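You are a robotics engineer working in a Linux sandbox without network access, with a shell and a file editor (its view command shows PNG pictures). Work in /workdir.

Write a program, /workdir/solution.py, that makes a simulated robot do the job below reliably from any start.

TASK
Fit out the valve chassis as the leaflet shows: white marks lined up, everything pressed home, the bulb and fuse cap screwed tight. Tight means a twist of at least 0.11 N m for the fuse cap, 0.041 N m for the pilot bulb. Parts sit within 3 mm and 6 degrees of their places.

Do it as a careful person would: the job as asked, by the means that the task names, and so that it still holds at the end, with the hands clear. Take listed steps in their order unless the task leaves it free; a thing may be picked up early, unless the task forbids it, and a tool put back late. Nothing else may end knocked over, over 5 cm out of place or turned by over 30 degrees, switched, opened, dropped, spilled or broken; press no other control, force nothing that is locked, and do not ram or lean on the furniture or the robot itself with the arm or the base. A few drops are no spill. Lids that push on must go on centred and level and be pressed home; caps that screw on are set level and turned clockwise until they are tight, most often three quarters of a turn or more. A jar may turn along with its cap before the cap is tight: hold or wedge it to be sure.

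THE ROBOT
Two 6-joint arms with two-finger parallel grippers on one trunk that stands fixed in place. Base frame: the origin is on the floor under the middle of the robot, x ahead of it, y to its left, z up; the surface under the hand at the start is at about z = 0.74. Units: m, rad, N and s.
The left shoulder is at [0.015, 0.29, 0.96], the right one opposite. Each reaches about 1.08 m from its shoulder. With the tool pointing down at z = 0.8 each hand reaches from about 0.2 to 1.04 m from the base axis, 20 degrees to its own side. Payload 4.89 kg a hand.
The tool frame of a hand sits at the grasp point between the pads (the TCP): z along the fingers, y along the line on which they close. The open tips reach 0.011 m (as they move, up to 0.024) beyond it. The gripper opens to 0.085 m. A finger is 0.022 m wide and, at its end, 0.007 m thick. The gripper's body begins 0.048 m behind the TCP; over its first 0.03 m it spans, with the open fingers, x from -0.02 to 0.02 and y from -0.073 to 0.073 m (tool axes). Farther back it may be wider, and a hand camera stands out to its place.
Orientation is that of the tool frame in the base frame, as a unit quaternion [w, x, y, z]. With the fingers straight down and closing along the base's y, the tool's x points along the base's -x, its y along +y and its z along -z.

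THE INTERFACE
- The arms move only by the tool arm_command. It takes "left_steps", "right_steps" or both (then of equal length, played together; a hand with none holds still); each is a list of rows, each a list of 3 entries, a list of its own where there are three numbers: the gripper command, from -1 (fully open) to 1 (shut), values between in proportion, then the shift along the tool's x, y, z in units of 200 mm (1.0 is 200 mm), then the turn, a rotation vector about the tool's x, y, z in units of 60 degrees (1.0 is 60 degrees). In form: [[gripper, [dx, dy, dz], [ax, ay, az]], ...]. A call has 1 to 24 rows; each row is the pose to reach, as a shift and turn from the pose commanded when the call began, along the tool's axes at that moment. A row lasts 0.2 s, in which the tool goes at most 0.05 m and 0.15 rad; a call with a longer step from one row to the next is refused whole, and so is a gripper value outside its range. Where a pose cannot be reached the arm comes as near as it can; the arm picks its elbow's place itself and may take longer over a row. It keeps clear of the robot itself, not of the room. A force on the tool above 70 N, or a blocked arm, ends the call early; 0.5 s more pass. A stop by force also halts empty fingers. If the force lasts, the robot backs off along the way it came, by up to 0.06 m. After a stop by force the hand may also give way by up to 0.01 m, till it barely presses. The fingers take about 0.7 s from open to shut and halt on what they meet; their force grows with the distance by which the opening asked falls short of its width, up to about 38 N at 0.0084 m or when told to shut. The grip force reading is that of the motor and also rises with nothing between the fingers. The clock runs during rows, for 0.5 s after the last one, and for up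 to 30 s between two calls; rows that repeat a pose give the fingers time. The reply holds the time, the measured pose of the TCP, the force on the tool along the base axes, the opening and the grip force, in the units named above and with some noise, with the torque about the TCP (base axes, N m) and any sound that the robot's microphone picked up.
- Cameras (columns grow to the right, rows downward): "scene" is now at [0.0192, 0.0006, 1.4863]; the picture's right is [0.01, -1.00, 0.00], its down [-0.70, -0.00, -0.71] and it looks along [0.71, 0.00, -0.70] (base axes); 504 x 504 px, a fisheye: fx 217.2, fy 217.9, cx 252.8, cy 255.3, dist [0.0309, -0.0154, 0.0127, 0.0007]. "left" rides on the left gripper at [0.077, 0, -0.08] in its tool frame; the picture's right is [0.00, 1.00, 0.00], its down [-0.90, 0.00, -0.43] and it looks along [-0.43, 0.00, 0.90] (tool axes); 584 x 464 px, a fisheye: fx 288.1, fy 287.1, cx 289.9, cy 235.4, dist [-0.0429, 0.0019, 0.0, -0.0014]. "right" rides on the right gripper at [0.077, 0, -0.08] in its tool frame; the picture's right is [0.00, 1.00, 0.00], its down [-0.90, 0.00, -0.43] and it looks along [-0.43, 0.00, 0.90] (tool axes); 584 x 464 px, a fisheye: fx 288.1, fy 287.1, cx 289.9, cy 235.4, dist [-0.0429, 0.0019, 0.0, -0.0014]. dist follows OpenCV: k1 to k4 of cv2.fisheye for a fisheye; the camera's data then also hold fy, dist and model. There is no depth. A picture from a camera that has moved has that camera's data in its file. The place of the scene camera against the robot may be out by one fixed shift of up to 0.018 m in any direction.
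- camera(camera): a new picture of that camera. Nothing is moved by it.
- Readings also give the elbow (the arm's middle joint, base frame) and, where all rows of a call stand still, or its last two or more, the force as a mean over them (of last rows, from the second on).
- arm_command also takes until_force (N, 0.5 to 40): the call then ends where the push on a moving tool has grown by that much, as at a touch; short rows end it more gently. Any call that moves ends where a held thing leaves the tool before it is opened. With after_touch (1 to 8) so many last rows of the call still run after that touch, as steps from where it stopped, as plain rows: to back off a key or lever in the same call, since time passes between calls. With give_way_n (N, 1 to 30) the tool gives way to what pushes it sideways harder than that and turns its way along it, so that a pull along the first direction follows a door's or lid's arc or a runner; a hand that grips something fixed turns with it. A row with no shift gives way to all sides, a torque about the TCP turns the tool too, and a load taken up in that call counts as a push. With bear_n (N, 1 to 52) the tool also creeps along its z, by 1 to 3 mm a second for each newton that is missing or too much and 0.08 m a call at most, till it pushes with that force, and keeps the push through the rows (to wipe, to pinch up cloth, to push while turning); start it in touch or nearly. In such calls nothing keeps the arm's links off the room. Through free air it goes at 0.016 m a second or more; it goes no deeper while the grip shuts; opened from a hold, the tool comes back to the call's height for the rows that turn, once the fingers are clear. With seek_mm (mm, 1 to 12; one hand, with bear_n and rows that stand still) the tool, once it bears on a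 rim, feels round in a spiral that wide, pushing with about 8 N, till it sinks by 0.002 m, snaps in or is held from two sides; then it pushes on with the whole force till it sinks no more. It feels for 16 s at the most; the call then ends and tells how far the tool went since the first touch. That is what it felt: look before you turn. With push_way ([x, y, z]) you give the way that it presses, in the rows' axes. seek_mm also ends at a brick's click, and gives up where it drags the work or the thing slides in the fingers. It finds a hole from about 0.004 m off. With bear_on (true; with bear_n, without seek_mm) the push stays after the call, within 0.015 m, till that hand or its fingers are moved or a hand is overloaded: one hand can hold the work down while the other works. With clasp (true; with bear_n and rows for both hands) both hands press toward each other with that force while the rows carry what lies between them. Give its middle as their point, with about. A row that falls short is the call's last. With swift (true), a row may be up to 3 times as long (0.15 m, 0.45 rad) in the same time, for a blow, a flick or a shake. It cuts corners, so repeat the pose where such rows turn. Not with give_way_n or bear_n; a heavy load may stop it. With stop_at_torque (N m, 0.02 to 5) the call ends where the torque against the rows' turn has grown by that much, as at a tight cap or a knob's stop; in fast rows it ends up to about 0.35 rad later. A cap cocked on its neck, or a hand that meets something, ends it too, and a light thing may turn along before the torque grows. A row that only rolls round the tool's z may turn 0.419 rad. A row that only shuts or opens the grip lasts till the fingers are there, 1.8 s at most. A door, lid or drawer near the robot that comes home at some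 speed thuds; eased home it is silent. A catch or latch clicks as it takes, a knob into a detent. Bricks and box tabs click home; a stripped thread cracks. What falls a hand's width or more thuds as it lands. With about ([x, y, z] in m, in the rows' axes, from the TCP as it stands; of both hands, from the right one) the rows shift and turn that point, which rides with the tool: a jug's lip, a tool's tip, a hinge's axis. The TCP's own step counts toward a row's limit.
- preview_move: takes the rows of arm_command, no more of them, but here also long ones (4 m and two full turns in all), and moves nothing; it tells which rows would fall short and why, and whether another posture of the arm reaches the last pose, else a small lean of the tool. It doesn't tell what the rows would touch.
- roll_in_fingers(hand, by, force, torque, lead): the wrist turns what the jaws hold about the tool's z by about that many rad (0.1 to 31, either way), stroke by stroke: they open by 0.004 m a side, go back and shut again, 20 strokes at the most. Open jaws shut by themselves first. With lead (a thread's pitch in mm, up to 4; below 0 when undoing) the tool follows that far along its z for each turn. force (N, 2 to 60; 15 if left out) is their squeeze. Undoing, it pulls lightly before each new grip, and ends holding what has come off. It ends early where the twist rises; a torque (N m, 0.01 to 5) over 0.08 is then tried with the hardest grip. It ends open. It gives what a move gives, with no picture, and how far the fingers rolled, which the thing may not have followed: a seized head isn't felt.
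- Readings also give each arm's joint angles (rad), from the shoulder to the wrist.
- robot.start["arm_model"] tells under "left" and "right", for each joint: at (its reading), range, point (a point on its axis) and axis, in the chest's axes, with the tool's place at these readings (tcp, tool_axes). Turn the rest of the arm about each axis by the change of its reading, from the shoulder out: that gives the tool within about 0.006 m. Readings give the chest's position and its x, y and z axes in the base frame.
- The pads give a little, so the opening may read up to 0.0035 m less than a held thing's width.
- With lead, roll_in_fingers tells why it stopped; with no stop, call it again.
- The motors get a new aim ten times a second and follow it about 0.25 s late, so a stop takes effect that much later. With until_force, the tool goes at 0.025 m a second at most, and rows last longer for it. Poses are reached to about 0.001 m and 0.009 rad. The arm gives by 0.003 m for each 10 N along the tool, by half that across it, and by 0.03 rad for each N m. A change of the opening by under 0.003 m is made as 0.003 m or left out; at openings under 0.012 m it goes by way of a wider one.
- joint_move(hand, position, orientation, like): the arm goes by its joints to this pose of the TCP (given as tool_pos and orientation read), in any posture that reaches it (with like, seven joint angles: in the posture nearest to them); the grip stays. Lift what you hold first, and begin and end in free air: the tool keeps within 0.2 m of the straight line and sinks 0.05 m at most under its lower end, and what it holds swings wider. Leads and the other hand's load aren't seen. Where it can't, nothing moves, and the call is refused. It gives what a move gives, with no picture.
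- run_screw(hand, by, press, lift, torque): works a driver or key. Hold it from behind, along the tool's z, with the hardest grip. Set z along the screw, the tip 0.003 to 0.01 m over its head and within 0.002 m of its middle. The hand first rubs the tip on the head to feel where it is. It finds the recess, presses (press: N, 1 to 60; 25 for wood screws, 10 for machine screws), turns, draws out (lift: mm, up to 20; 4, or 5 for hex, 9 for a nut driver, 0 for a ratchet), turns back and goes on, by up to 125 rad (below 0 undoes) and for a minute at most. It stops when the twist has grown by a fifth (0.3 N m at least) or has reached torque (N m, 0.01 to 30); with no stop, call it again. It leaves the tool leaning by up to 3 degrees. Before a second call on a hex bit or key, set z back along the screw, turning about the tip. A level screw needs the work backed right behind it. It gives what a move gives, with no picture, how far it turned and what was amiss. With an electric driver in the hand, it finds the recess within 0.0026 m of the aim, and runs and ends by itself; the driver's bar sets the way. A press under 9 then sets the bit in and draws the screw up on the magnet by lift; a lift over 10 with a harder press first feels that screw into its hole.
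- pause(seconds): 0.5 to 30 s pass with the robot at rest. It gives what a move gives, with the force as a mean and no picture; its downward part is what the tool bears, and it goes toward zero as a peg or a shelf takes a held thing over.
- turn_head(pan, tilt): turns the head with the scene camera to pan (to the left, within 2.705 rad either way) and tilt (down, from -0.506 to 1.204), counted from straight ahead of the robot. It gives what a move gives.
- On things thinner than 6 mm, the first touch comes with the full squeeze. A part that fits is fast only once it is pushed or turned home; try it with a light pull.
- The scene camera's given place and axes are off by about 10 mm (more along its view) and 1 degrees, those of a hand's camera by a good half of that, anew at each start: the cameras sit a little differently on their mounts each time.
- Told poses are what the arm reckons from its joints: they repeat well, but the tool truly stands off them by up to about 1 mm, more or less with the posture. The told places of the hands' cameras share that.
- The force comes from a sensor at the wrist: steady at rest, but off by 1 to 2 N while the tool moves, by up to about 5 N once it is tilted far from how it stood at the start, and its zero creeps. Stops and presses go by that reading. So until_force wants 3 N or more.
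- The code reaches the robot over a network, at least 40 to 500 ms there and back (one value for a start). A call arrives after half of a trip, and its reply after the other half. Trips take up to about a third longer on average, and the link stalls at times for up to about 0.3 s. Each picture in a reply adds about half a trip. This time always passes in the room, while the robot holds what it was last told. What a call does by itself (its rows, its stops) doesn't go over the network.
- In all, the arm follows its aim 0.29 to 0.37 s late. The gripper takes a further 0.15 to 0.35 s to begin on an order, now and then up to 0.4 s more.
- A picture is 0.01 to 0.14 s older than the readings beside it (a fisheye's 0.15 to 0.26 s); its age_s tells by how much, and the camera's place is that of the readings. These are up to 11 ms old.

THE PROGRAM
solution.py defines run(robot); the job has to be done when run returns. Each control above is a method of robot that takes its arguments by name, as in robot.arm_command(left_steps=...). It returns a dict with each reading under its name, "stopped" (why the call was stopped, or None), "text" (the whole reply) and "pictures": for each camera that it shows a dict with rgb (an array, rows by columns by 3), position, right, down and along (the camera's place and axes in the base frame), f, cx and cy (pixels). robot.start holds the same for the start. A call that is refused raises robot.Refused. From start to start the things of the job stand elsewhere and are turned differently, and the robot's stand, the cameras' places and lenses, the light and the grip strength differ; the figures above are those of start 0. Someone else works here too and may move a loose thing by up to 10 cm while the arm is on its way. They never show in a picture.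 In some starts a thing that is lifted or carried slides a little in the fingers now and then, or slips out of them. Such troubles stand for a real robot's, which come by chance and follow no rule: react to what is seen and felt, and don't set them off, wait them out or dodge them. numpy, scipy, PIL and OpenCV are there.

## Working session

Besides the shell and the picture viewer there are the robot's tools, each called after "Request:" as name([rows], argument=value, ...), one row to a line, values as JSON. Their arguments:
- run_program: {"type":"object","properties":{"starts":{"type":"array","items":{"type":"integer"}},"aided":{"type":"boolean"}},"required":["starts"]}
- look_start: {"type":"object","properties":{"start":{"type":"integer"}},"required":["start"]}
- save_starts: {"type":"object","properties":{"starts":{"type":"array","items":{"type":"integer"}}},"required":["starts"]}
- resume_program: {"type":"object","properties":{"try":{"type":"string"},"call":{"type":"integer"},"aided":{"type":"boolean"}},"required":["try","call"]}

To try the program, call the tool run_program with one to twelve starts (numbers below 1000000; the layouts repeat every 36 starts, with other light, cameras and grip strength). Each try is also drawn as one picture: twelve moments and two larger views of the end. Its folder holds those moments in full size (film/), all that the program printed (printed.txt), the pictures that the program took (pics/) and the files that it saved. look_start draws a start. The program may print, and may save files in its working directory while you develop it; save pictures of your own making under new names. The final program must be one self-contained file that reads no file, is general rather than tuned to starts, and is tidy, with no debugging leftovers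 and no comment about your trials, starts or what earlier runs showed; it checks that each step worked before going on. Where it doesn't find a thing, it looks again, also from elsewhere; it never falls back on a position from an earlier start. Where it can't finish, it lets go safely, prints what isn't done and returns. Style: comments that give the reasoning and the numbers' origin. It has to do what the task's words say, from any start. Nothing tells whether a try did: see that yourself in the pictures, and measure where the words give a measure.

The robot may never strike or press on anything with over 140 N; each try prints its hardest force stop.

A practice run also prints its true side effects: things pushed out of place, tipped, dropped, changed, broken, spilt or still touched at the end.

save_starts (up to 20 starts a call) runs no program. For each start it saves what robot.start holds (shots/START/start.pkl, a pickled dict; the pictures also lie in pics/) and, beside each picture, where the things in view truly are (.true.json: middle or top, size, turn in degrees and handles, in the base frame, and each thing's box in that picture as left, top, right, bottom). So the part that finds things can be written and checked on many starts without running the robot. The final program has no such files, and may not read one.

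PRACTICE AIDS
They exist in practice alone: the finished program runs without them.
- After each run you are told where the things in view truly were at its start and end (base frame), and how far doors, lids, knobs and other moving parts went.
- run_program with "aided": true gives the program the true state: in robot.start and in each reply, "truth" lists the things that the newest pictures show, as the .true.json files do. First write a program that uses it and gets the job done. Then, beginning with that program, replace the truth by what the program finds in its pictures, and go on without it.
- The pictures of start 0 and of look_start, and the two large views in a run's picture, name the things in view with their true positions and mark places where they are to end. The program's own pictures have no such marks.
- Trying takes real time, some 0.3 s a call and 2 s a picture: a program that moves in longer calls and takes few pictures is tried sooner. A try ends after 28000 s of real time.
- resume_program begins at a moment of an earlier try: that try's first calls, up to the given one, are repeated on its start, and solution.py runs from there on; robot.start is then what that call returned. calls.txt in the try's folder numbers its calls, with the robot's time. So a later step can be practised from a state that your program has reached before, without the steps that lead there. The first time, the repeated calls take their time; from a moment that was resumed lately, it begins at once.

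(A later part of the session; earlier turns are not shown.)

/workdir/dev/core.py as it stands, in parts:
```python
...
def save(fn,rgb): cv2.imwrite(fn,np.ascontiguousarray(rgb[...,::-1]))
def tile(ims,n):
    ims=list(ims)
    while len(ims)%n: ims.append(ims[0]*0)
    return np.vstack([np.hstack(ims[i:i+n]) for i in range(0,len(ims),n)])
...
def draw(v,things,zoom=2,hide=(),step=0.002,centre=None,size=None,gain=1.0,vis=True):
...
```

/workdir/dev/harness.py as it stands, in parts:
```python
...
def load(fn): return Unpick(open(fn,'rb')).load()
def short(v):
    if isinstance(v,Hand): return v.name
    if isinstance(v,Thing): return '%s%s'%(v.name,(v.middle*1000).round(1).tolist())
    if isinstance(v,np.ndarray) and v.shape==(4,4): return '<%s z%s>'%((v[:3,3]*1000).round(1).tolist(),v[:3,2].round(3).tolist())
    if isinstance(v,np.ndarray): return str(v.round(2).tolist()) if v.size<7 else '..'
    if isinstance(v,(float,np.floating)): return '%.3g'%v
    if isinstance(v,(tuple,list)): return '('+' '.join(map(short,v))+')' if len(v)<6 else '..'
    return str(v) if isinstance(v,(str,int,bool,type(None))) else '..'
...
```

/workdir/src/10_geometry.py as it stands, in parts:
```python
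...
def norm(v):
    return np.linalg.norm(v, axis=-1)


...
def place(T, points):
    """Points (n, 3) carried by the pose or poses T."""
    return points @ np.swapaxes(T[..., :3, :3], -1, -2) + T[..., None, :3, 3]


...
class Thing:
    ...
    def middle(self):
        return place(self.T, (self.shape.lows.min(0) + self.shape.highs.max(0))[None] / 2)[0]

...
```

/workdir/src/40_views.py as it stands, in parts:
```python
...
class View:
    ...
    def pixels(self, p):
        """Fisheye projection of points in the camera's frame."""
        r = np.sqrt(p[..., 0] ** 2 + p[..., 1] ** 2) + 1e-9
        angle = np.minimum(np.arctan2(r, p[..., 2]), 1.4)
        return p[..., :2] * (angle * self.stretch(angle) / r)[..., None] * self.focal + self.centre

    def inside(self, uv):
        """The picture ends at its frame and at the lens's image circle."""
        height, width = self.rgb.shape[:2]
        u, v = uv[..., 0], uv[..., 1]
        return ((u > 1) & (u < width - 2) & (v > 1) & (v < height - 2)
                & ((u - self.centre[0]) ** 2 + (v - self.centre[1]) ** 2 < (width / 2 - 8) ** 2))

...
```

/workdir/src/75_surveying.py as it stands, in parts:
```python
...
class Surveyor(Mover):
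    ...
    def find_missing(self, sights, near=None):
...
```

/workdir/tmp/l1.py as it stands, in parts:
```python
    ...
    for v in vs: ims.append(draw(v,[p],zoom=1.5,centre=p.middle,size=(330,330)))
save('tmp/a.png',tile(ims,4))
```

Request:
run_program(starts=[1,3,10,11,12,13,14,15,16,17,18,19], aided=true)

```text
start 1: the program ran to its end; ended at 664 s after 306 calls; force stops 0; side effects: none; picture: runs/022_start1/film.png
truly, at the start (base frame, m): valve chassis middle [0.831, -0.121, 0.787], turned -90.0 degrees; long fuse middle [0.757, -0.368, 0.76], turned -90.0 degrees; rectifier valve middle [0.916, 0.363, 0.758], turned 86.0 degrees; smoothing capacitor middle [0.779, 0.342, 0.756], turned 142.0 degrees; output valve middle [0.65, 0.199, 0.755], turned -85.0 degrees; output valve middle [0.982, -0.117, 0.755], turned 122.0 degrees; small valve middle [0.658, 0.275, 0.754], turned 2.0 degrees; small valve middle [0.656, -0.1, 0.754], turned -73.0 degrees; small valve middle [0.948, 0.144, 0.754], turned -96.0 degrees; coil module middle [0.969, 0.25, 0.756], turned -109.0 degrees; coil module middle [0.988, 0.067, 0.756], turned -112.0 degrees; screening can middle [0.863, -0.514, 0.775], turned -125.0 degrees; screening can middle [0.771, -0.551, 0.759], turned -177.0 degrees; screening can middle [0.988, -0.477, 0.759], turned 33.0 degrees; pilot bulb middle [0.787, -0.321, 0.746], turned 169.0 degrees; fuse cap middle [0.917, -0.578, 0.75], turned -117.0 degrees
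truly, at the end (base frame, m): valve chassis middle [0.831, -0.121, 0.787], turned -90.0 degrees; rectifier valve middle [0.916, 0.363, 0.758], turned 86.0 degrees; smoothing capacitor middle [0.779, 0.342, 0.756], turned 142.0 degrees; output valve middle [0.65, 0.199, 0.755], turned -85.0 degrees; output valve middle [0.982, -0.117, 0.755], turned 122.0 degrees; small valve middle [0.718, 0.369, 0.754], turned -8.0 degrees; small valve middle [0.656, -0.1, 0.754], turned -73.0 degrees; small valve middle [0.948, 0.144, 0.754], turned -96.0 degrees; coil module middle [0.831, -0.059, 0.819], turned -89.0 degrees; coil module middle [0.832, -0.183, 0.819], turned -89.0 degrees; screening can middle [0.859, -0.589, 0.758], turned -30.0 degrees; screening can middle [0.771, -0.551, 0.759], turned -177.0 degrees; screening can middle [0.988, -0.477, 0.759], turned 33.0 degrees; small knob middle [0.659, -0.239, 0.749], turned -146.0 degrees; small knob middle [0.714, -0.465, 0.749], turned 7.0 degrees; tuning knob middle [0.691, -0.377, 0.749], turned 94.0 degrees
missing {}
laid can[859.7, -589.1, 758.4]
['can[988.7, -476.1, 759.0]', 'can[771.6, -550.5, 759.1]', 'can[859.2, -588.9, 759.0]']
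laid small valve[714.0, 368.7, 755.0]
['small valve[655.4, -99.4, 754.0]', 'small valve[947.5, 144.8, 754.1]', 'small valve[718.2, 369.2, 754.0]']
laid bulb[971.6, -365.9, 746.1]
['bulb[975.2, -365.8, 746.4]']
coil: a coil had to be shifted first
coil: the coil didn't find its way in
coil: a coil had to be shifted first

start 3: the program ran to its end; ended at 62 s after 47 calls; force stops 0; side effects: none; picture: runs/022_start3/film.png
truly, at the start (base frame, m): valve chassis middle [0.68, 0.024, 0.787], turned 180.0 degrees; long fuse middle [0.624, -0.218, 0.76], turned -89.0 degrees; rectifier valve middle [0.867, 0.276, 0.759], turned -89.0 degrees; smoothing capacitor middle [0.553, 0.196, 0.756], turned -29.0 degrees; output valve middle [0.576, 0.514, 0.755], turned -175.0 degrees; output valve middle [0.879, 0.482, 0.755], turned -131.0 degrees; small valve middle [0.67, 0.183, 0.754], turned 177.0 degrees; small valve middle [0.767, 0.526, 0.754], turned 135.0 degrees; small valve middle [0.801, 0.172, 0.754], turned 55.0 degrees; coil module middle [0.566, 0.402, 0.756], turned 67.0 degrees; coil module middle [0.93, 0.359, 0.756], turned 130.0 degrees; screening can middle [0.521, -0.315, 0.759], turned -27.0 degrees; screening can middle [0.916, -0.289, 0.759], turned -30.0 degrees; screening can middle [0.532, -0.245, 0.758], turned -62.0 degrees; pilot bulb middle [0.963, -0.212, 0.746], turned -9.0 degrees; fuse cap middle [0.637, -0.335, 0.766], turned 25.0 degrees
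truly, at the end (base frame, m): valve chassis middle [0.68, 0.024, 0.787], turned 180.0 degrees; long fuse middle [0.624, -0.218, 0.76], turned -89.0 degrees; rectifier valve middle [0.867, 0.276, 0.759], turned -89.0 degrees; smoothing capacitor middle [0.553, 0.196, 0.756], turned -29.0 degrees; output valve middle [0.576, 0.514, 0.755], turned -175.0 degrees; output valve middle [0.879, 0.482, 0.755], turned -131.0 degrees; small valve middle [0.67, 0.183, 0.754], turned 177.0 degrees; small valve middle [0.767, 0.526, 0.754], turned 135.0 degrees; small valve middle [0.801, 0.172, 0.754], turned 55.0 degrees; coil module middle [0.566, 0.402, 0.756], turned 67.0 degrees; coil module middle [0.93, 0.359, 0.756], turned 130.0 degrees; screening can middle [0.521, -0.315, 0.759], turned -27.0 degrees; screening can middle [0.916, -0.289, 0.759], turned -30.0 degrees; screening can middle [0.532, -0.245, 0.758], turned -62.0 degrees; pilot bulb middle [0.963, -0.212, 0.746], turned -9.0 degrees; fuse cap middle [0.637, -0.335, 0.766], turned 25.0 degrees
missing {}

start 10: the program ran to its end; ended at 69 s after 50 calls; force stops 0; side effects: none; picture: runs/022_start10/film.png
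truly, at the start (base frame, m): valve chassis middle [0.733, -0.02, 0.787], turned -90.0 degrees; long fuse middle [0.657, -0.268, 0.76], turned -90.0 degrees; rectifier valve middle [0.84, 0.465, 0.758], turned -130.0 degrees; smoothing capacitor middle [0.836, 0.359, 0.756], turned -3.0 degrees; output valve middle [0.575, 0.303, 0.755], turned 116.0 degrees; output valve middle [0.824, 0.186, 0.755], turned 133.0 degrees; small valve middle [0.727, 0.484, 0.754], turned 130.0 degrees; small valve middle [0.84, 0.257, 0.754], turned 157.0 degrees; small valve middle [0.573, 0.088, 0.754], turned 72.0 degrees; coil module middle [0.955, 0.315, 0.756], turned -89.0 degrees; coil module middle [0.599, 0.185, 0.756], turned -102.0 degrees; screening can middle [0.678, -0.5, 0.759], turned 138.0 degrees; screening can middle [0.757, -0.36, 0.775], turned 106.0 degrees; screening can middle [0.752, -0.473, 0.759], turned -81.0 degrees; pilot bulb middle [0.554, -0.19, 0.746], turned 51.0 degrees; fuse cap middle [0.798, -0.213, 0.75], turned -96.0 degrees
truly, at the end (base frame, m): valve chassis middle [0.733, -0.02, 0.787], turned -90.0 degrees; long fuse middle [0.657, -0.268, 0.76], turned -90.0 degrees; smoothing capacitor middle [0.836, 0.359, 0.756], turned -3.0 degrees; output valve middle [0.575, 0.303, 0.755], turned 116.0 degrees; output valve middle [0.824, 0.186, 0.755], turned 133.0 degrees; small valve middle [0.84, 0.257, 0.754], turned 157.0 degrees; small valve middle [0.573, 0.088, 0.754], turned 72.0 degrees; coil module middle [0.955, 0.315, 0.756], turned -89.0 degrees; coil module middle [0.599, 0.185, 0.756], turned -102.0 degrees; screening can middle [0.678, -0.5, 0.759], turned 138.0 degrees; screening can middle [0.757, -0.36, 0.775],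 turned 106.0 degrees; screening can middle [0.752, -0.473, 0.759], turned -81.0 degrees; pilot bulb middle [0.554, -0.19, 0.746], turned 51.0 degrees; fuse cap middle [0.798, -0.213, 0.75], turned -96.0 degrees; bulb hood middle [0.85, -0.36, 0.75], turned -64.0 degrees; small knob middle [0.871, -0.262, 0.749], turned 68.0 degrees
missing {}

start 11: the program ran to its end; ended at 77 s after 50 calls; force stops 0; side effects: none; picture: runs/022_start11/film.png
truly, at the start (base frame, m): valve chassis middle [0.633, 0.03, 0.787], turned -90.0 degrees; long fuse middle [0.557, -0.218, 0.76], turned -90.0 degrees; rectifier valve middle [0.767, 0.378, 0.758], turned -159.0 degrees; smoothing capacitor middle [0.623, 0.278, 0.788], turned -150.0 degrees; output valve middle [0.46, 0.43, 0.755], turned 148.0 degrees; output valve middle [0.758, 0.25, 0.755], turned -52.0 degrees; small valve middle [0.701, 0.53, 0.754], turned 140.0 degrees; small valve middle [0.451, 0.293, 0.754], turned -149.0 degrees; small valve middle [0.457, 0.14, 0.754], turned 180.0 degrees; coil module middle [0.801, 0.155, 0.756], turned 63.0 degrees; coil module middle [0.594, 0.484, 0.756], turned -43.0 degrees; screening can middle [0.532, -0.429, 0.759], turned 149.0 degrees; screening can middle [0.494, -0.162, 0.759], turned -8.0 degrees; screening can middle [0.767, -0.367, 0.758], turned -57.0 degrees; pilot bulb middle [0.652, -0.173, 0.746], turned 26.0 degrees; fuse cap middle [0.607, -0.329, 0.766], turned 126.0 degrees
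truly, at the end (base frame, m): valve chassis middle [0.633, 0.03, 0.787], turned -90.0 degrees; long fuse middle [0.557, -0.218, 0.76], turned -90.0 degrees; rectifier valve middle [0.767, 0.378, 0.758], turned -159.0 degrees; smoothing capacitor middle [0.623, 0.278, 0.788], turned -150.0 degrees; output valve middle [0.46, 0.43, 0.755], turned 148.0 degrees; output valve middle [0.758, 0.25, 0.755], turned -52.0 degrees; small valve middle [0.451, 0.293, 0.754], turned -149.0 degrees; small valve middle [0.457, 0.14, 0.754], turned 180.0 degrees; coil module middle [0.801, 0.155, 0.756], turned 63.0 degrees; screening can middle [0.532, -0.429, 0.759], turned 149.0 degrees; screening can middle [0.494, -0.162, 0.759], turned -8.0 degrees; screening can middle [0.767, -0.367, 0.758], turned -57.0 degrees; pilot bulb middle [0.652, -0.173, 0.746], turned 26.0 degrees; bulb hood middle [0.502, -0.344, 0.75], turned 119.0 degrees; small knob middle [0.758, -0.26, 0.749], turned 166.0 degrees; tuning knob middle [0.506, -0.226, 0.749], turned 180.0 degrees
missing {}

start 12: the program ran to its end; ended at 74 s after 50 calls; force stops 0; side effects: none; picture: runs/022_start12/film.png
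truly, at the start (base frame, m): valve chassis middle [0.683, -0.02, 0.787], turned -90.0 degrees; long fuse middle [0.608, -0.273, 0.76], turned -90.0 degrees; rectifier valve middle [0.807, 0.274, 0.76], turned 50.0 degrees; smoothing capacitor middle [0.546, 0.211, 0.76], turned -174.0 degrees; output valve middle [0.547, 0.406, 0.755], turned -90.0 degrees; output valve middle [0.857, 0.416, 0.755], turned 5.0 degrees; small valve middle [0.929, 0.299, 0.754], turned 73.0 degrees; small valve middle [0.505, 0.303, 0.754], turned -173.0 degrees; small valve middle [0.774, 0.496, 0.754], turned 83.0 degrees; coil module middle [0.515, 0.041, 0.756], turned -124.0 degrees; coil module middle [0.847, 0.169, 0.756], turned -116.0 degrees; screening can middle [0.813, -0.388, 0.759], turned 107.0 degrees; screening can middle [0.515, -0.286, 0.759], turned -93.0 degrees; screening can middle [0.537, -0.201, 0.759], turned 174.0 degrees; pilot bulb middle [0.851, -0.223, 0.746], turned 6.0 degrees; fuse cap middle [0.511, -0.382, 0.75], turned 80.0 degrees
truly, at the end (base frame, m): valve chassis middle [0.683, -0.02, 0.787], turned -90.0 degrees; long fuse middle [0.608, -0.273, 0.76], turned -90.0 degrees; rectifier valve middle [0.807, 0.274, 0.76], turned 50.0 degrees; smoothing capacitor middle [0.546, 0.211, 0.76], turned -174.0 degrees; output valve middle [0.547, 0.406, 0.755], turned -90.0 degrees; small valve middle [0.929, 0.299, 0.754], turned 73.0 degrees; small valve middle [0.505, 0.303, 0.754], turned -173.0 degrees; coil module middle [0.515, 0.041, 0.756], turned -124.0 degrees; coil module middle [0.847, 0.169, 0.756], turned -116.0 degrees; screening can middle [0.813, -0.388, 0.759], turned 107.0 degrees; screening can middle [0.515, -0.286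, 0.759], turned -93.0 degrees; screening can middle [0.537, -0.201, 0.759], turned 174.0 degrees; pilot bulb middle [0.851, -0.223, 0.746], turned 6.0 degrees; bulb hood middle [0.673, -0.406, 0.766], turned -10.0 degrees; small knob middle [0.651, -0.47, 0.749], turned 153.0 degrees; small knob middle [0.824, -0.131, 0.749], turned 147.0 degrees
missing {}

start 13: the program ran to its end; ended at 76 s after 49 calls; force stops 0; side effects: none; picture: runs/022_start13/film.png
truly, at the start (base frame, m): valve chassis middle [0.733, -0.12, 0.787], turned -90.0 degrees; long fuse middle [0.754, -0.358, 0.76], turned -109.0 degrees; rectifier valve middle [0.568, 0.147, 0.758], turned 104.0 degrees; smoothing capacitor middle [0.912, 0.033, 0.756], turned -19.0 degrees; output valve middle [0.837, 0.34, 0.755], turned 46.0 degrees; output valve middle [0.871, 0.259, 0.755], turned -144.0 degrees; small valve middle [0.547, 0.216, 0.754], turned 94.0 degrees; small valve middle [0.565, -0.06, 0.754], turned -113.0 degrees; small valve middle [0.888, 0.151, 0.754], turned -65.0 degrees; coil module middle [0.61, 0.218, 0.765], turned 92.0 degrees; coil module middle [0.67, 0.313, 0.756], turned 10.0 degrees; screening can middle [0.972, -0.414, 0.759], turned -20.0 degrees; screening can middle [0.875, -0.242, 0.759], turned -87.0 degrees; screening can middle [0.873, -0.589, 0.759], turned 176.0 degrees; pilot bulb middle [0.571, -0.539, 0.746], turned 71.0 degrees; fuse cap middle [0.776, -0.379, 0.766], turned 169.0 degrees
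truly, at the end (base frame, m): valve chassis middle [0.733, -0.12, 0.787], turned -90.0 degrees; long fuse middle [0.754, -0.358, 0.76], turned -109.0 degrees; rectifier valve middle [0.568, 0.147, 0.758], turned 104.0 degrees; smoothing capacitor middle [0.912, 0.033, 0.756], turned -19.0 degrees; output valve middle [0.837, 0.34, 0.755], turned 46.0 degrees; output valve middle [0.871, 0.259, 0.755], turned -144.0 degrees; small valve middle [0.547, 0.216, 0.754], turned 94.0 degrees; small valve middle [0.565, -0.06, 0.754], turned -113.0 degrees; small valve middle [0.888, 0.151, 0.754], turned -65.0 degrees; coil module middle [0.61, 0.218, 0.765], turned 92.0 degrees; coil module middle [0.67, 0.313, 0.756], turned 10.0 degrees; screening can middle [0.972, -0.414, 0.759], turned -20.0 degrees; screening can middle [0.875, -0.242, 0.759], turned -87.0 degrees; screening can middle [0.873, -0.589, 0.759], turned 176.0 degrees; fuse cap middle [0.776, -0.379, 0.766], turned 169.0 degrees; bulb hood middle [0.77, -0.331, 0.766], turned 77.0 degrees
missing {}

start 14: the program ran to its end; ended at 62 s after 47 calls; force stops 0; side effects: none; picture: runs/022_start14/film.png
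truly, at the start (base frame, m): valve chassis middle [0.761, -0.053, 0.787], turned -177.0 degrees; long fuse middle [0.711, -0.273, 0.76], turned -88.0 degrees; rectifier valve middle [0.71, 0.467, 0.758], turned 57.0 degrees; smoothing capacitor middle [0.608, 0.3, 0.756], turned -149.0 degrees; output valve middle [0.641, 0.152, 0.755], turned 178.0 degrees; output valve middle [0.638, 0.357, 0.755], turned -166.0 degrees; small valve middle [0.916, 0.469, 0.754], turned -70.0 degrees; small valve middle [0.748, 0.113, 0.754], turned 9.0 degrees; small valve middle [0.849, 0.127, 0.754], turned 154.0 degrees; coil module middle [0.988, 0.312, 0.756], turned -75.0 degrees; coil module middle [0.896, 0.223, 0.76], turned 22.0 degrees; screening can middle [0.654, -0.338, 0.759], turned 159.0 degrees; screening can middle [0.786, -0.475, 0.759], turned 15.0 degrees; screening can middle [0.913, -0.447, 0.759], turned -113.0 degrees; pilot bulb middle [0.883, -0.298, 0.746], turned -7.0 degrees; fuse cap middle [0.834, -0.283, 0.766], turned 139.0 degrees
truly, at the end (base frame, m): valve chassis middle [0.761, -0.053, 0.787], turned -177.0 degrees; long fuse middle [0.711, -0.273, 0.76], turned -88.0 degrees; rectifier valve middle [0.71, 0.467, 0.758], turned 57.0 degrees; smoothing capacitor middle [0.608, 0.3, 0.756], turned -149.0 degrees; output valve middle [0.641, 0.152, 0.755], turned 178.0 degrees; output valve middle [0.638, 0.357, 0.755], turned -166.0 degrees; small valve middle [0.916, 0.469, 0.754], turned -70.0 degrees; small valve middle [0.748, 0.113, 0.754], turned 9.0 degrees; small valve middle [0.849, 0.127, 0.754], turned 154.0 degrees; coil module middle [0.988, 0.312, 0.756], turned -75.0 degrees; coil module middle [0.896, 0.223, 0.76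], turned 22.0 degrees; screening can middle [0.654, -0.338, 0.759], turned 159.0 degrees; screening can middle [0.786, -0.475, 0.759], turned 15.0 degrees; screening can middle [0.913, -0.447, 0.759], turned -113.0 degrees; pilot bulb middle [0.883, -0.298, 0.746], turned -7.0 degrees; fuse cap middle [0.834, -0.283, 0.766], turned 139.0 degrees
missing {}

start 15: the program ran to its end; ended at 65 s after 50 calls; force stops 0; side effects: none; picture: runs/022_start15/film.png
truly, at the start (base frame, m): valve chassis middle [0.733, -0.07, 0.787], turned -90.0 degrees; long fuse middle [0.657, -0.318, 0.76], turned -90.0 degrees; rectifier valve middle [0.593, 0.109, 0.758], turned -80.0 degrees; smoothing capacitor middle [0.584, 0.305, 0.756], turned -83.0 degrees; output valve middle [0.731, 0.418, 0.755], turned -2.0 degrees; output valve middle [0.881, -0.116, 0.755], turned -38.0 degrees; small valve middle [0.902, 0.34, 0.754], turned -125.0 degrees; small valve middle [0.642, 0.388, 0.754], turned 118.0 degrees; small valve middle [0.587, 0.205, 0.754], turned -179.0 degrees; coil module middle [0.569, -0.039, 0.756], turned -78.0 degrees; coil module middle [0.87, 0.136, 0.756], turned -41.0 degrees; screening can middle [0.876, -0.318, 0.759], turned -76.0 degrees; screening can middle [0.741, -0.523, 0.759], turned 23.0 degrees; screening can middle [0.597, -0.422, 0.767], turned -133.0 degrees; pilot bulb middle [0.589, -0.231, 0.746], turned 50.0 degrees; fuse cap middle [0.558, -0.372, 0.75], turned 131.0 degrees
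truly, at the end (base frame, m): valve chassis middle [0.733, -0.07, 0.787], turned -90.0 degrees; long fuse middle [0.657, -0.318, 0.76], turned -90.0 degrees; rectifier valve middle [0.593, 0.109, 0.758], turned -80.0 degrees; smoothing capacitor middle [0.584, 0.305, 0.756], turned -83.0 degrees; output valve middle [0.731, 0.418, 0.755], turned -2.0 degrees; output valve middle [0.881, -0.116, 0.755], turned -38.0 degrees; small valve middle [0.902, 0.34, 0.754], turned -125.0 degrees; small valve middle [0.642, 0.388, 0.754], turned 118.0 degrees; small valve middle [0.587, 0.205, 0.754], turned -179.0 degrees; coil module middle [0.569, -0.039, 0.756], turned -78.0 degrees; coil module middle [0.87, 0.136, 0.756], turned -41.0 degrees; screening can middle [0.876, -0.318, 0.759], turned -76.0 degrees; screening can middle [0.741, -0.523, 0.759], turned 23.0 degrees; screening can middle [0.597, -0.422, 0.767], turned -133.0 degrees; fuse cap middle [0.558, -0.372, 0.75], turned 131.0 degrees; bulb hood middle [0.836, -0.313, 0.757], turned -27.0 degrees
missing {}

start 16: the program ran to its end; ended at 75 s after 50 calls; force stops 0; side effects: none; picture: runs/022_start16/film.png
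truly, at the start (base frame, m): valve chassis middle [0.64, -0.002, 0.787], turned -81.0 degrees; long fuse middle [0.557, -0.268, 0.76], turned -90.0 degrees; rectifier valve middle [0.854, 0.301, 0.758], turned -152.0 degrees; smoothing capacitor middle [0.651, 0.422, 0.756], turned -114.0 degrees; output valve middle [0.552, 0.486, 0.755], turned 104.0 degrees; output valve middle [0.479, 0.237, 0.755], turned 9.0 degrees; small valve middle [0.472, 0.349, 0.754], turned 111.0 degrees; small valve middle [0.482, -0.028, 0.754], turned -1.0 degrees; small valve middle [0.525, 0.395, 0.754], turned -99.0 degrees; coil module middle [0.76, 0.33, 0.756], turned 95.0 degrees; coil module middle [0.453, 0.112, 0.756], turned 67.0 degrees; screening can middle [0.695, -0.465, 0.759], turned -153.0 degrees; screening can middle [0.67, -0.266, 0.775], turned 140.0 degrees; screening can middle [0.591, -0.357, 0.775], turned -70.0 degrees; pilot bulb middle [0.554, -0.208, 0.746], turned -44.0 degrees; fuse cap middle [0.77, -0.316, 0.75], turned -27.0 degrees
truly, at the end (base frame, m): valve chassis middle [0.64, -0.002, 0.787], turned -81.0 degrees; rectifier valve middle [0.854, 0.301, 0.758], turned -152.0 degrees; smoothing capacitor middle [0.651, 0.422, 0.756], turned -114.0 degrees; output valve middle [0.552, 0.486, 0.755], turned 104.0 degrees; output valve middle [0.479, 0.237, 0.755], turned 9.0 degrees; small valve middle [0.472, 0.349, 0.754], turned 111.0 degrees; small valve middle [0.482, -0.028, 0.754], turned -1.0 degrees; small valve middle [0.525, 0.395, 0.754], turned -99.0 degrees; coil module middle [0.76, 0.33, 0.756], turned 95.0 degrees; coil module middle [0.453, 0.112, 0.756], turned 67.0 degrees; screening can middle [0.695, -0.465, 0.759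], turned -153.0 degrees; screening can middle [0.67, -0.266, 0.775], turned 140.0 degrees; screening can middle [0.591, -0.357, 0.775], turned -70.0 degrees; pilot bulb middle [0.554, -0.208, 0.746], turned -44.0 degrees; fuse cap middle [0.77, -0.316, 0.75], turned -27.0 degrees; bulb hood middle [0.615, -0.465, 0.75], turned 117.0 degrees
missing {}

start 17: the program ran to its end; ended at 64 s after 50 calls; force stops 0; side effects: none; picture: runs/022_start17/film.png
truly, at the start (base frame, m): valve chassis middle [0.733, 0.03, 0.787], turned -90.0 degrees; long fuse middle [0.608, -0.248, 0.76], turned -90.0 degrees; rectifier valve middle [0.974, 0.237, 0.758], turned -7.0 degrees; smoothing capacitor middle [0.897, 0.074, 0.756], turned -100.0 degrees; output valve middle [0.817, 0.503, 0.755], turned -104.0 degrees; output valve middle [0.876, 0.231, 0.755], turned -10.0 degrees; small valve middle [0.885, 0.165, 0.754], turned 72.0 degrees; small valve middle [0.569, 0.05, 0.754], turned 132.0 degrees; small valve middle [0.572, 0.4, 0.754], turned -26.0 degrees; coil module middle [0.576, 0.269, 0.756], turned 55.0 degrees; coil module middle [0.881, 0.364, 0.756], turned 67.0 degrees; screening can middle [0.53, -0.122, 0.758], turned -122.0 degrees; screening can middle [0.765, -0.247, 0.775], turned -5.0 degrees; screening can middle [0.537, -0.177, 0.759], turned -131.0 degrees; pilot bulb middle [0.929, -0.072, 0.746], turned 157.0 degrees; fuse cap middle [0.541, -0.327, 0.749], turned -137.0 degrees
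truly, at the end (base frame, m): valve chassis middle [0.733, 0.03, 0.787], turned -90.0 degrees; rectifier valve middle [0.974, 0.237, 0.758], turned -7.0 degrees; smoothing capacitor middle [0.897, 0.074, 0.756], turned -100.0 degrees; output valve middle [0.876, 0.231, 0.755], turned -10.0 degrees; small valve middle [0.885, 0.165, 0.754], turned 72.0 degrees; small valve middle [0.569, 0.05, 0.754], turned 132.0 degrees; small valve middle [0.572, 0.4, 0.754], turned -26.0 degrees; coil module middle [0.576, 0.269, 0.756], turned 55.0 degrees; coil module middle [0.881, 0.364, 0.756], turned 67.0 degrees; screening can middle [0.53, -0.122, 0.758], turned -122.0 degrees; screening can middle [0.765, -0.247, 0.775], turned -5.0 degrees; screening can middle [0.523, -0.194, 0.759], turned -131.0 degrees; pilot bulb middle [0.929, -0.072, 0.746], turned 157.0 degrees; bulb hood middle [0.871, -0.087, 0.75], turned 115.0 degrees; small knob middle [0.664, -0.417, 0.749], turned -26.0 degrees; tuning knob middle [0.844, -0.297, 0.749], turned -103.0 degrees
missing {}

start 18: the program ran to its end; ended at 77 s after 46 calls; force stops 0; side effects: none; picture: runs/022_start18/film.png
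truly, at the start (base frame, m): valve chassis middle [0.833, 0.03, 0.787], turned -90.0 degrees; long fuse middle [0.757, -0.218, 0.76], turned -90.0 degrees; rectifier valve middle [1.028, 0.372, 0.758], turned 148.0 degrees; smoothing capacitor middle [0.685, 0.327, 0.756], turned 21.0 degrees; output valve middle [0.692, 0.267, 0.787], turned -163.0 degrees; output valve middle [0.658, 0.119, 0.755], turned -131.0 degrees; small valve middle [0.643, 0.223, 0.754], turned 170.0 degrees; small valve middle [0.971, 0.277, 0.754], turned 128.0 degrees; small valve middle [0.658, 0.421, 0.754], turned -171.0 degrees; coil module middle [0.725, 0.478, 0.756], turned -86.0 degrees; coil module middle [0.776, 0.492, 0.756], turned 114.0 degrees; screening can middle [0.815, -0.197, 0.775], turned 96.0 degrees; screening can middle [0.945, -0.311, 0.759], turned -84.0 degrees; screening can middle [0.661, -0.239, 0.759], turned -6.0 degrees; fuse cap middle [0.697, -0.287, 0.75], turned -33.0 degrees; bulb hood middle [0.781, -0.247, 0.766], turned 8.0 degrees
truly, at the end (base frame, m): valve chassis middle [0.833, 0.03, 0.787], turned -90.0 degrees; long fuse middle [0.757, -0.218, 0.76], turned -90.0 degrees; rectifier valve middle [1.028, 0.372, 0.758], turned 148.0 degrees; smoothing capacitor middle [0.685, 0.327, 0.756], turned 21.0 degrees; output valve middle [0.692, 0.267, 0.787], turned -163.0 degrees; output valve middle [0.658, 0.119, 0.755], turned -131.0 degrees; small valve middle [0.643, 0.223, 0.754], turned 170.0 degrees; small valve middle [0.971, 0.277, 0.754], turned 128.0 degrees; small valve middle [0.658, 0.421, 0.754], turned -171.0 degrees; coil module middle [0.725, 0.478, 0.756], turned -86.0 degrees; coil module middle [0.776, 0.492, 0.756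], turned 114.0 degrees; screening can middle [0.815, -0.197, 0.775], turned 96.0 degrees; screening can middle [0.945, -0.311, 0.759], turned -84.0 degrees; screening can middle [0.661, -0.239, 0.759], turned -6.0 degrees; pilot bulb middle [0.977, -0.404, 0.746], turned -11.0 degrees; fuse cap middle [0.697, -0.287, 0.75], turned -33.0 degrees
missing {}

start 19: the program ran to its end; ended at 66 s after 50 calls; force stops 0; side effects: none; picture: runs/022_start19/film.png
truly, at the start (base frame, m): valve chassis middle [0.76, -0.02, 0.787], turned -100.0 degrees; long fuse middle [0.757, -0.268, 0.76], turned -90.0 degrees; rectifier valve middle [0.964, 0.309, 0.758], turned -78.0 degrees; smoothing capacitor middle [0.689, 0.319, 0.756], turned -49.0 degrees; output valve middle [0.885, 0.352, 0.793], turned -90.0 degrees; output valve middle [0.96, 0.056, 0.755], turned 54.0 degrees; small valve middle [0.93, 0.416, 0.754], turned -145.0 degrees; small valve middle [0.77, 0.478, 0.754], turned 64.0 degrees; small valve middle [0.699, 0.233, 0.754], turned -169.0 degrees; coil module middle [0.823, 0.29, 0.784], turned -90.0 degrees; coil module middle [0.816, 0.412, 0.756], turned 180.0 degrees; screening can middle [0.884, -0.395, 0.775], turned -58.0 degrees; screening can middle [0.659, -0.409, 0.759], turned -90.0 degrees; screening can middle [0.942, -0.302, 0.758], turned 12.0 degrees; pilot bulb middle [0.7, -0.329, 0.746], turned 178.0 degrees; bulb hood middle [0.672, -0.261, 0.75], turned 69.0 degrees
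truly, at the end (base frame, m): valve chassis middle [0.76, -0.02, 0.787], turned -100.0 degrees; long fuse middle [0.757, -0.268, 0.76], turned -90.0 degrees; rectifier valve middle [0.964, 0.309, 0.758], turned -78.0 degrees; smoothing capacitor middle [0.689, 0.319, 0.756], turned -49.0 degrees; output valve middle [0.885, 0.352, 0.793], turned -90.0 degrees; output valve middle [0.96, 0.056, 0.755], turned 54.0 degrees; small valve middle [0.93, 0.416, 0.754], turned -145.0 degrees; small valve middle [0.699, 0.233, 0.754], turned -169.0 degrees; coil module middle [0.823, 0.29, 0.784], turned -90.0 degrees; coil module middle [0.816, 0.412, 0.756], turned 180.0 degrees; screening can middle [0.884, -0.395, 0.775], turned -58.0 degrees; screening can middle [0.659, -0.409, 0.759], turned -90.0 degrees; screening can middle [0.942, -0.302, 0.758], turned 12.0 degrees; fuse cap middle [0.975, -0.077, 0.75], turned -84.0 degrees; bulb hood middle [0.672, -0.261, 0.75], turned 69.0 degrees; small knob middle [0.822, -0.355, 0.765], turned -168.0 degrees
missing {}
```

```bash
cd /workdir; pkill -f "sleep 60" ; tail -12 tmp/load.txt; python3 dev/vlog.py 022_start1 | cut -c1-400; export OMP_NUM_THREADS=1 OPENBLAS_NUM_THREADS=1; (python3 dev/plan.py runs/022_start{3,10,11,12,13}/rec/*surveyed.pkl > tmp/o1.txt 2>&1 &  python3 dev/plan.py runs/022_start{14,15,16,17,18,19}/rec/*surveyed.pkl > tmp/o2.txt 2>&1; wait); cat tmp/o1.txt tmp/o2.txt
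```

```text
06:17:38 11.21 2330 12.4 288864 python3.13 12.3 282144 python3.13 12.1 292560 python3.13
06:18:39 6.64 591 11.6 289568 python3.13 0.3 0 kdamond.0 0.3 14628 process_api
06:19:39 2.54 586 50.0 3980 ps 10.9 291796 python3.13 0.3 0 kdamond.0
06:20:39 1.05 592 10.5 291840 python3.13 0.3 0 kdamond.0 0.3 14604 process_api
06:21:39 0.42 588 10.1 291928 python3.13 0.3 0 kdamond.0 0.3 15100 process_api
06:22:39 0.21 590 9.8 292016 python3.13 0.3 0 kdamond.0 0.3 14604 process_api
06:23:39 0.14 588 9.2 292032 python3.13 0.3 0 kdamond.0 0.3 14604 process_api
06:24:39 0.33 581 9.0 292068 python3.13 0.3 0 kdamond.0 0.3 15108 process_api
06:25:39 0.35 594 8.8 300072 python3.13 0.3 0 kdamond.0 0.3 14612 process_api
06:26:39 0.22 594 8.6 300072 python3.13 0.3 0 kdamond.0 0.3 14612 process_api
06:27:39 0.16 363 47.7 2252 gzip 11.1 3000 tar 1.1 3456 split
Terminated                 sleep 60
022_start1 R L R 
coil N112 L !a coil had to be shifted f! L g.48 >R g.57 c.89 55.7 55.7 55.6 55.6 55.5 55.5 55.5 55.5 55.9 55.9 55.7 55.7 55.8 55.8 55.6 55.6 55.4 55.4 55.7 55.7 55.8 55.8 55.6 55.6 55.7 55.7 !the coil didn't find its w! g.64 c.89 46.3 46.3 46.3 [snap] x-0.4 
coil N226 L !a coil had to be shifted f! L g.51 >R g.68 c.88 48.8 48.8 48.8 [snap] x-0.6 
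022_start3 L1.3 L1.1 L1.1 L1.3 L1.7 L1.6 L1.6 L1.2 L1.2 R1.1 L1.2 L1.1 R3.2 (1.8 1.8) L0.5 R1.5 L2.7 (1.7 1.7) L0.3 L1.6 L0.1 53s
022_start10 L1.3 L3.6 L1.3 
  SHIFT small valve[839.6, 257.7, 753.6] l 0.9 tool[0.0, 0.0, -1.0] -> small valve[865.3, 474.2, 750.3] z0.00
  L1.9 R1.7 L1.7 L1.8 L1.2 L1.2 R1.1 R1.1 R1.4 R2.4 (1.8 1.8) R0.6 R1.6 R1.3 (1.7 1.7) R0.2 R2.5 R0.2 49s
022_start11 L1.3 L0.1 L1.1 L1.2 R1.6 R1.6 L1.6 L1.1 L1.1 R1.1 L1.1 R1.1 NONE:['bulb[651.1, -173.3, 746.1]'] (1.8 1.8) L0.5 L2.6 R0.1 (1.7 1.7) R0.1 R3.4 L0.1 31s
022_start12 L1.4 L1.2 L1.1 L1.2 R1.6 L1.6 L1.6 L1.1 L1.1 R1.1 L1.1 L1.1 R2.3 (1.8 1.7) L0.6 R1.6 R0.2 (1.7 1.7) R0.1 R0.1 R0.1 26s
Traceback (most recent call last):
  File "/workdir/dev/plan.py", line 20, in <module>
    c.lay_down(h); c.loose.append(ob); c.things.append(ob); o.append('\n  SHIFT %s %s %.1f tool%s -> %s z%.2f\n '%(was,h.name[0],cost,short((ob.T@g)[:3,2]),short(ob),ob.T[2,2]))
    ~~~~~~~~~~^^^
  File "/workdir/src/80_handling.py", line 223, in lay_down
    self.travel({hand: pose(Z * LIFT) @ tools[best]})
    ~~~~~~~~~~~^^^^^^^^^^^^^^^^^^^^^^^^^^^^^^^^^^^^^^
  File "/workdir/src/60_moving.py", line 236, in travel
    raise Trouble("no clear way for the arms")
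core.Trouble: no clear way for the arms
022_start14 L1.4 L1.4 L1.1 L1.2 L1.8 L1.6 L1.6 L1.2 L1.6 L1.7 R1.1 R1.1 
  SHIFT fuse cap[834.0, -282.9, 766.5] r 0.0 tool[0.0, 0.0, -1.0] -> fuse cap[860.4, -542.9, 746.5] z1.00
  NONE:['bulb[882.5, -299.1, 746.5]'] (1.8 1.8) R0.9 R1.9 
  SHIFT fuse cap[860.4, -542.9, 746.5] r 0.0 tool[-0.0, 0.0, -1.0] -> fuse cap[842.1, -543.1, 746.5] z1.00
  
  SHIFT fuse cap[842.1, -543.1, 746.5] r 0.0 tool[0.0, 0.0, -1.0] -> fuse cap[882.0, -526.1, 746.5] z1.00
  
  SHIFT fuse cap[882.0, -526.1, 746.5] r 0.0 tool[0.0, 0.0, -1.0] -> fuse cap[859.6, -544.8, 746.5] z1.00
  
  SHIFT fuse cap[859.6, -544.8, 746.5] r 0.0 tool[0.0, 0.0, -1.0] -> fuse cap[878.3, -526.8, 746.5] z1.00
  NONE:['fuse cap[878.3, -526.8, 746.5]'] (0.0 0.0) R0.1 R4.2 R0.2 44s
022_start15 R1.3 L1.2 L1.2 R2.0 R1.6 L1.6 L1.7 L1.1 R1.3 R1.1 R1.1 L1.3 L2.3 (1.8 1.8) R0.5 R1.1 R0.1 (1.7 1.7) R0.1 R0.1 R0.2 32s
022_start16 L1.3 L1.2 R1.1 L1.2 R1.6 L1.7 L2.4 R1.1 L1.1 R1.1 R1.1 R1.1 R3.0 (1.8 1.8) L0.6 R1.6 R0.1 (1.7 1.7) L0.1 R0.1 L0.1 32s
022_start17 L1.9 R2.0 L1.1 L1.1 L1.6 L1.6 L1.7 L1.1 R1.1 R1.1 L1.1 L1.2 R3.8 (1.8 1.8) L0.6 R2.5 L1.9 (1.7 1.7) R0.1 R0.6 R0.1 34s
022_start18 L2.6 R1.8 L1.4 R2.4 R1.6 L1.7 L1.8 L1.7 L1.1 R1.1 R1.2 R2.7 R2.7 (1.8 1.8) L0.8 R1.5 L2.7 (1.7 0.0) R0.1 R0.1 L0.1 35s
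022_start19 L1.7 L1.1 L1.5 L2.3 L1.7 L1.8 L2.1 L0.8 L2.1 R1.1 R1.1 R2.9 R2.5 (1.8 1.8) R0.5 R1.6 R2.9 (1.7 1.7) R0.1 R0.1 R0.1 33s
```

```bash
cd /workdir; export OMP_NUM_THREADS=1 OPENBLAS_NUM_THREADS=1; cat > dev/vpart.py <<'E'
"""vpart.py RUN:NAME[:i]...: nearest survey views of a part"""
import sys,glob; sys.path.insert(0,'/workdir/dev')
from harness import *
ims=[]; S=int(os.environ.get('S',260)); Zm=float(os.environ.get('Z',1.6)); NV=int(os.environ.get('V',2))
for a in sys.argv[1:]:
    run,name,*i=a.split(':'); c=load(glob.glob('runs/%s/rec/*surveyed.pkl'%run)[0]); s,views=load(glob.glob('runs/%s/rec/*find_missing.pkl'%run)[0])
    ps=[p for p in c.loose if p.name==name.replace('_',' ')]; p=ps[int(i[0]) if i else 0]
    print(a,short(p),short(p.T),[(short(t),round(float(t.gap(place(p.T,p.shape.hull),0.05).min()*1000),1)) for t in c.things[1:] if t is not p and t.gap(place(p.T,p.shape.hull),0.05).min()<0.03])
    vs=sorted([v for v in views if v.inside(v.pixels(place(inv(v.camera),p.middle[None])))[0]],key=lambda v:norm(v.camera[:3,3]-p.middle))[:NV]
    for v in vs: ims.append(draw(v,[t for t in c.loose if norm(t.middle-p.middle)<0.09],zoom=Zm,centre=p.middle,size=(S,S),step=0.004))
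save('tmp/a.png',tile(ims,int(os.environ.get('N',4))))
E
python3 dev/vpart.py 022_start11:bulb 022_start14:bulb 022_start10:output_valve:0 022_start10:output_valve:1 022_start13:coil:0 022_start13:coil:1
```

```text
022_start11:bulb bulb[651.1, -173.3, 746.1] <[663.5, -167.9, 746.4] z[-0.916, -0.4, -0.02]> [('chassis[632.9, 29.9, 787.2]', 28.2), ('board[622.8, -279.3, 748.0]', 3.7)]
022_start14:bulb bulb[882.5, -299.1, 746.5] <[884.6, -285.7, 746.2] z[-0.154, -0.988, 0.025]> [('board[779.0, -331.7, 748.0]', 4.9)]
022_start10:output_valve:0 output valve[576.1, 301.7, 754.1] <[533.8, 280.1, 754.8] z[0.891, 0.455, -0.015]> [('rack[723.3, 289.9, 750.0]', 10.5)]
022_start10:output_valve:1 output valve[823.6, 185.8, 755.5] <[860.9, 215.1, 755.7] z[-0.787, -0.617, -0.005]> [('chassis[733.1, -20.1, 787.2]', 4.4), ('rack[723.3, 289.9, 750.0]', 1.6), ('small valve[839.6, 257.7, 753.6]', 2.2)]
022_start13:coil:0 coil[670.3, 312.8, 756.0] <[707.7, 319.4, 757.2] z[-0.985, -0.172, -0.029]> [('rack[723.1, 189.6, 750.0]', 8.0)]
022_start13:coil:1 coil[609.4, 217.5, 763.9] <[578.6, 215.8, 741.7] z[0.81, 0.044, 0.585]> [('rack[723.1, 189.6, 750.0]', -0.1), ('small valve[548.0, 214.8, 754.1]', -5.2)]
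```

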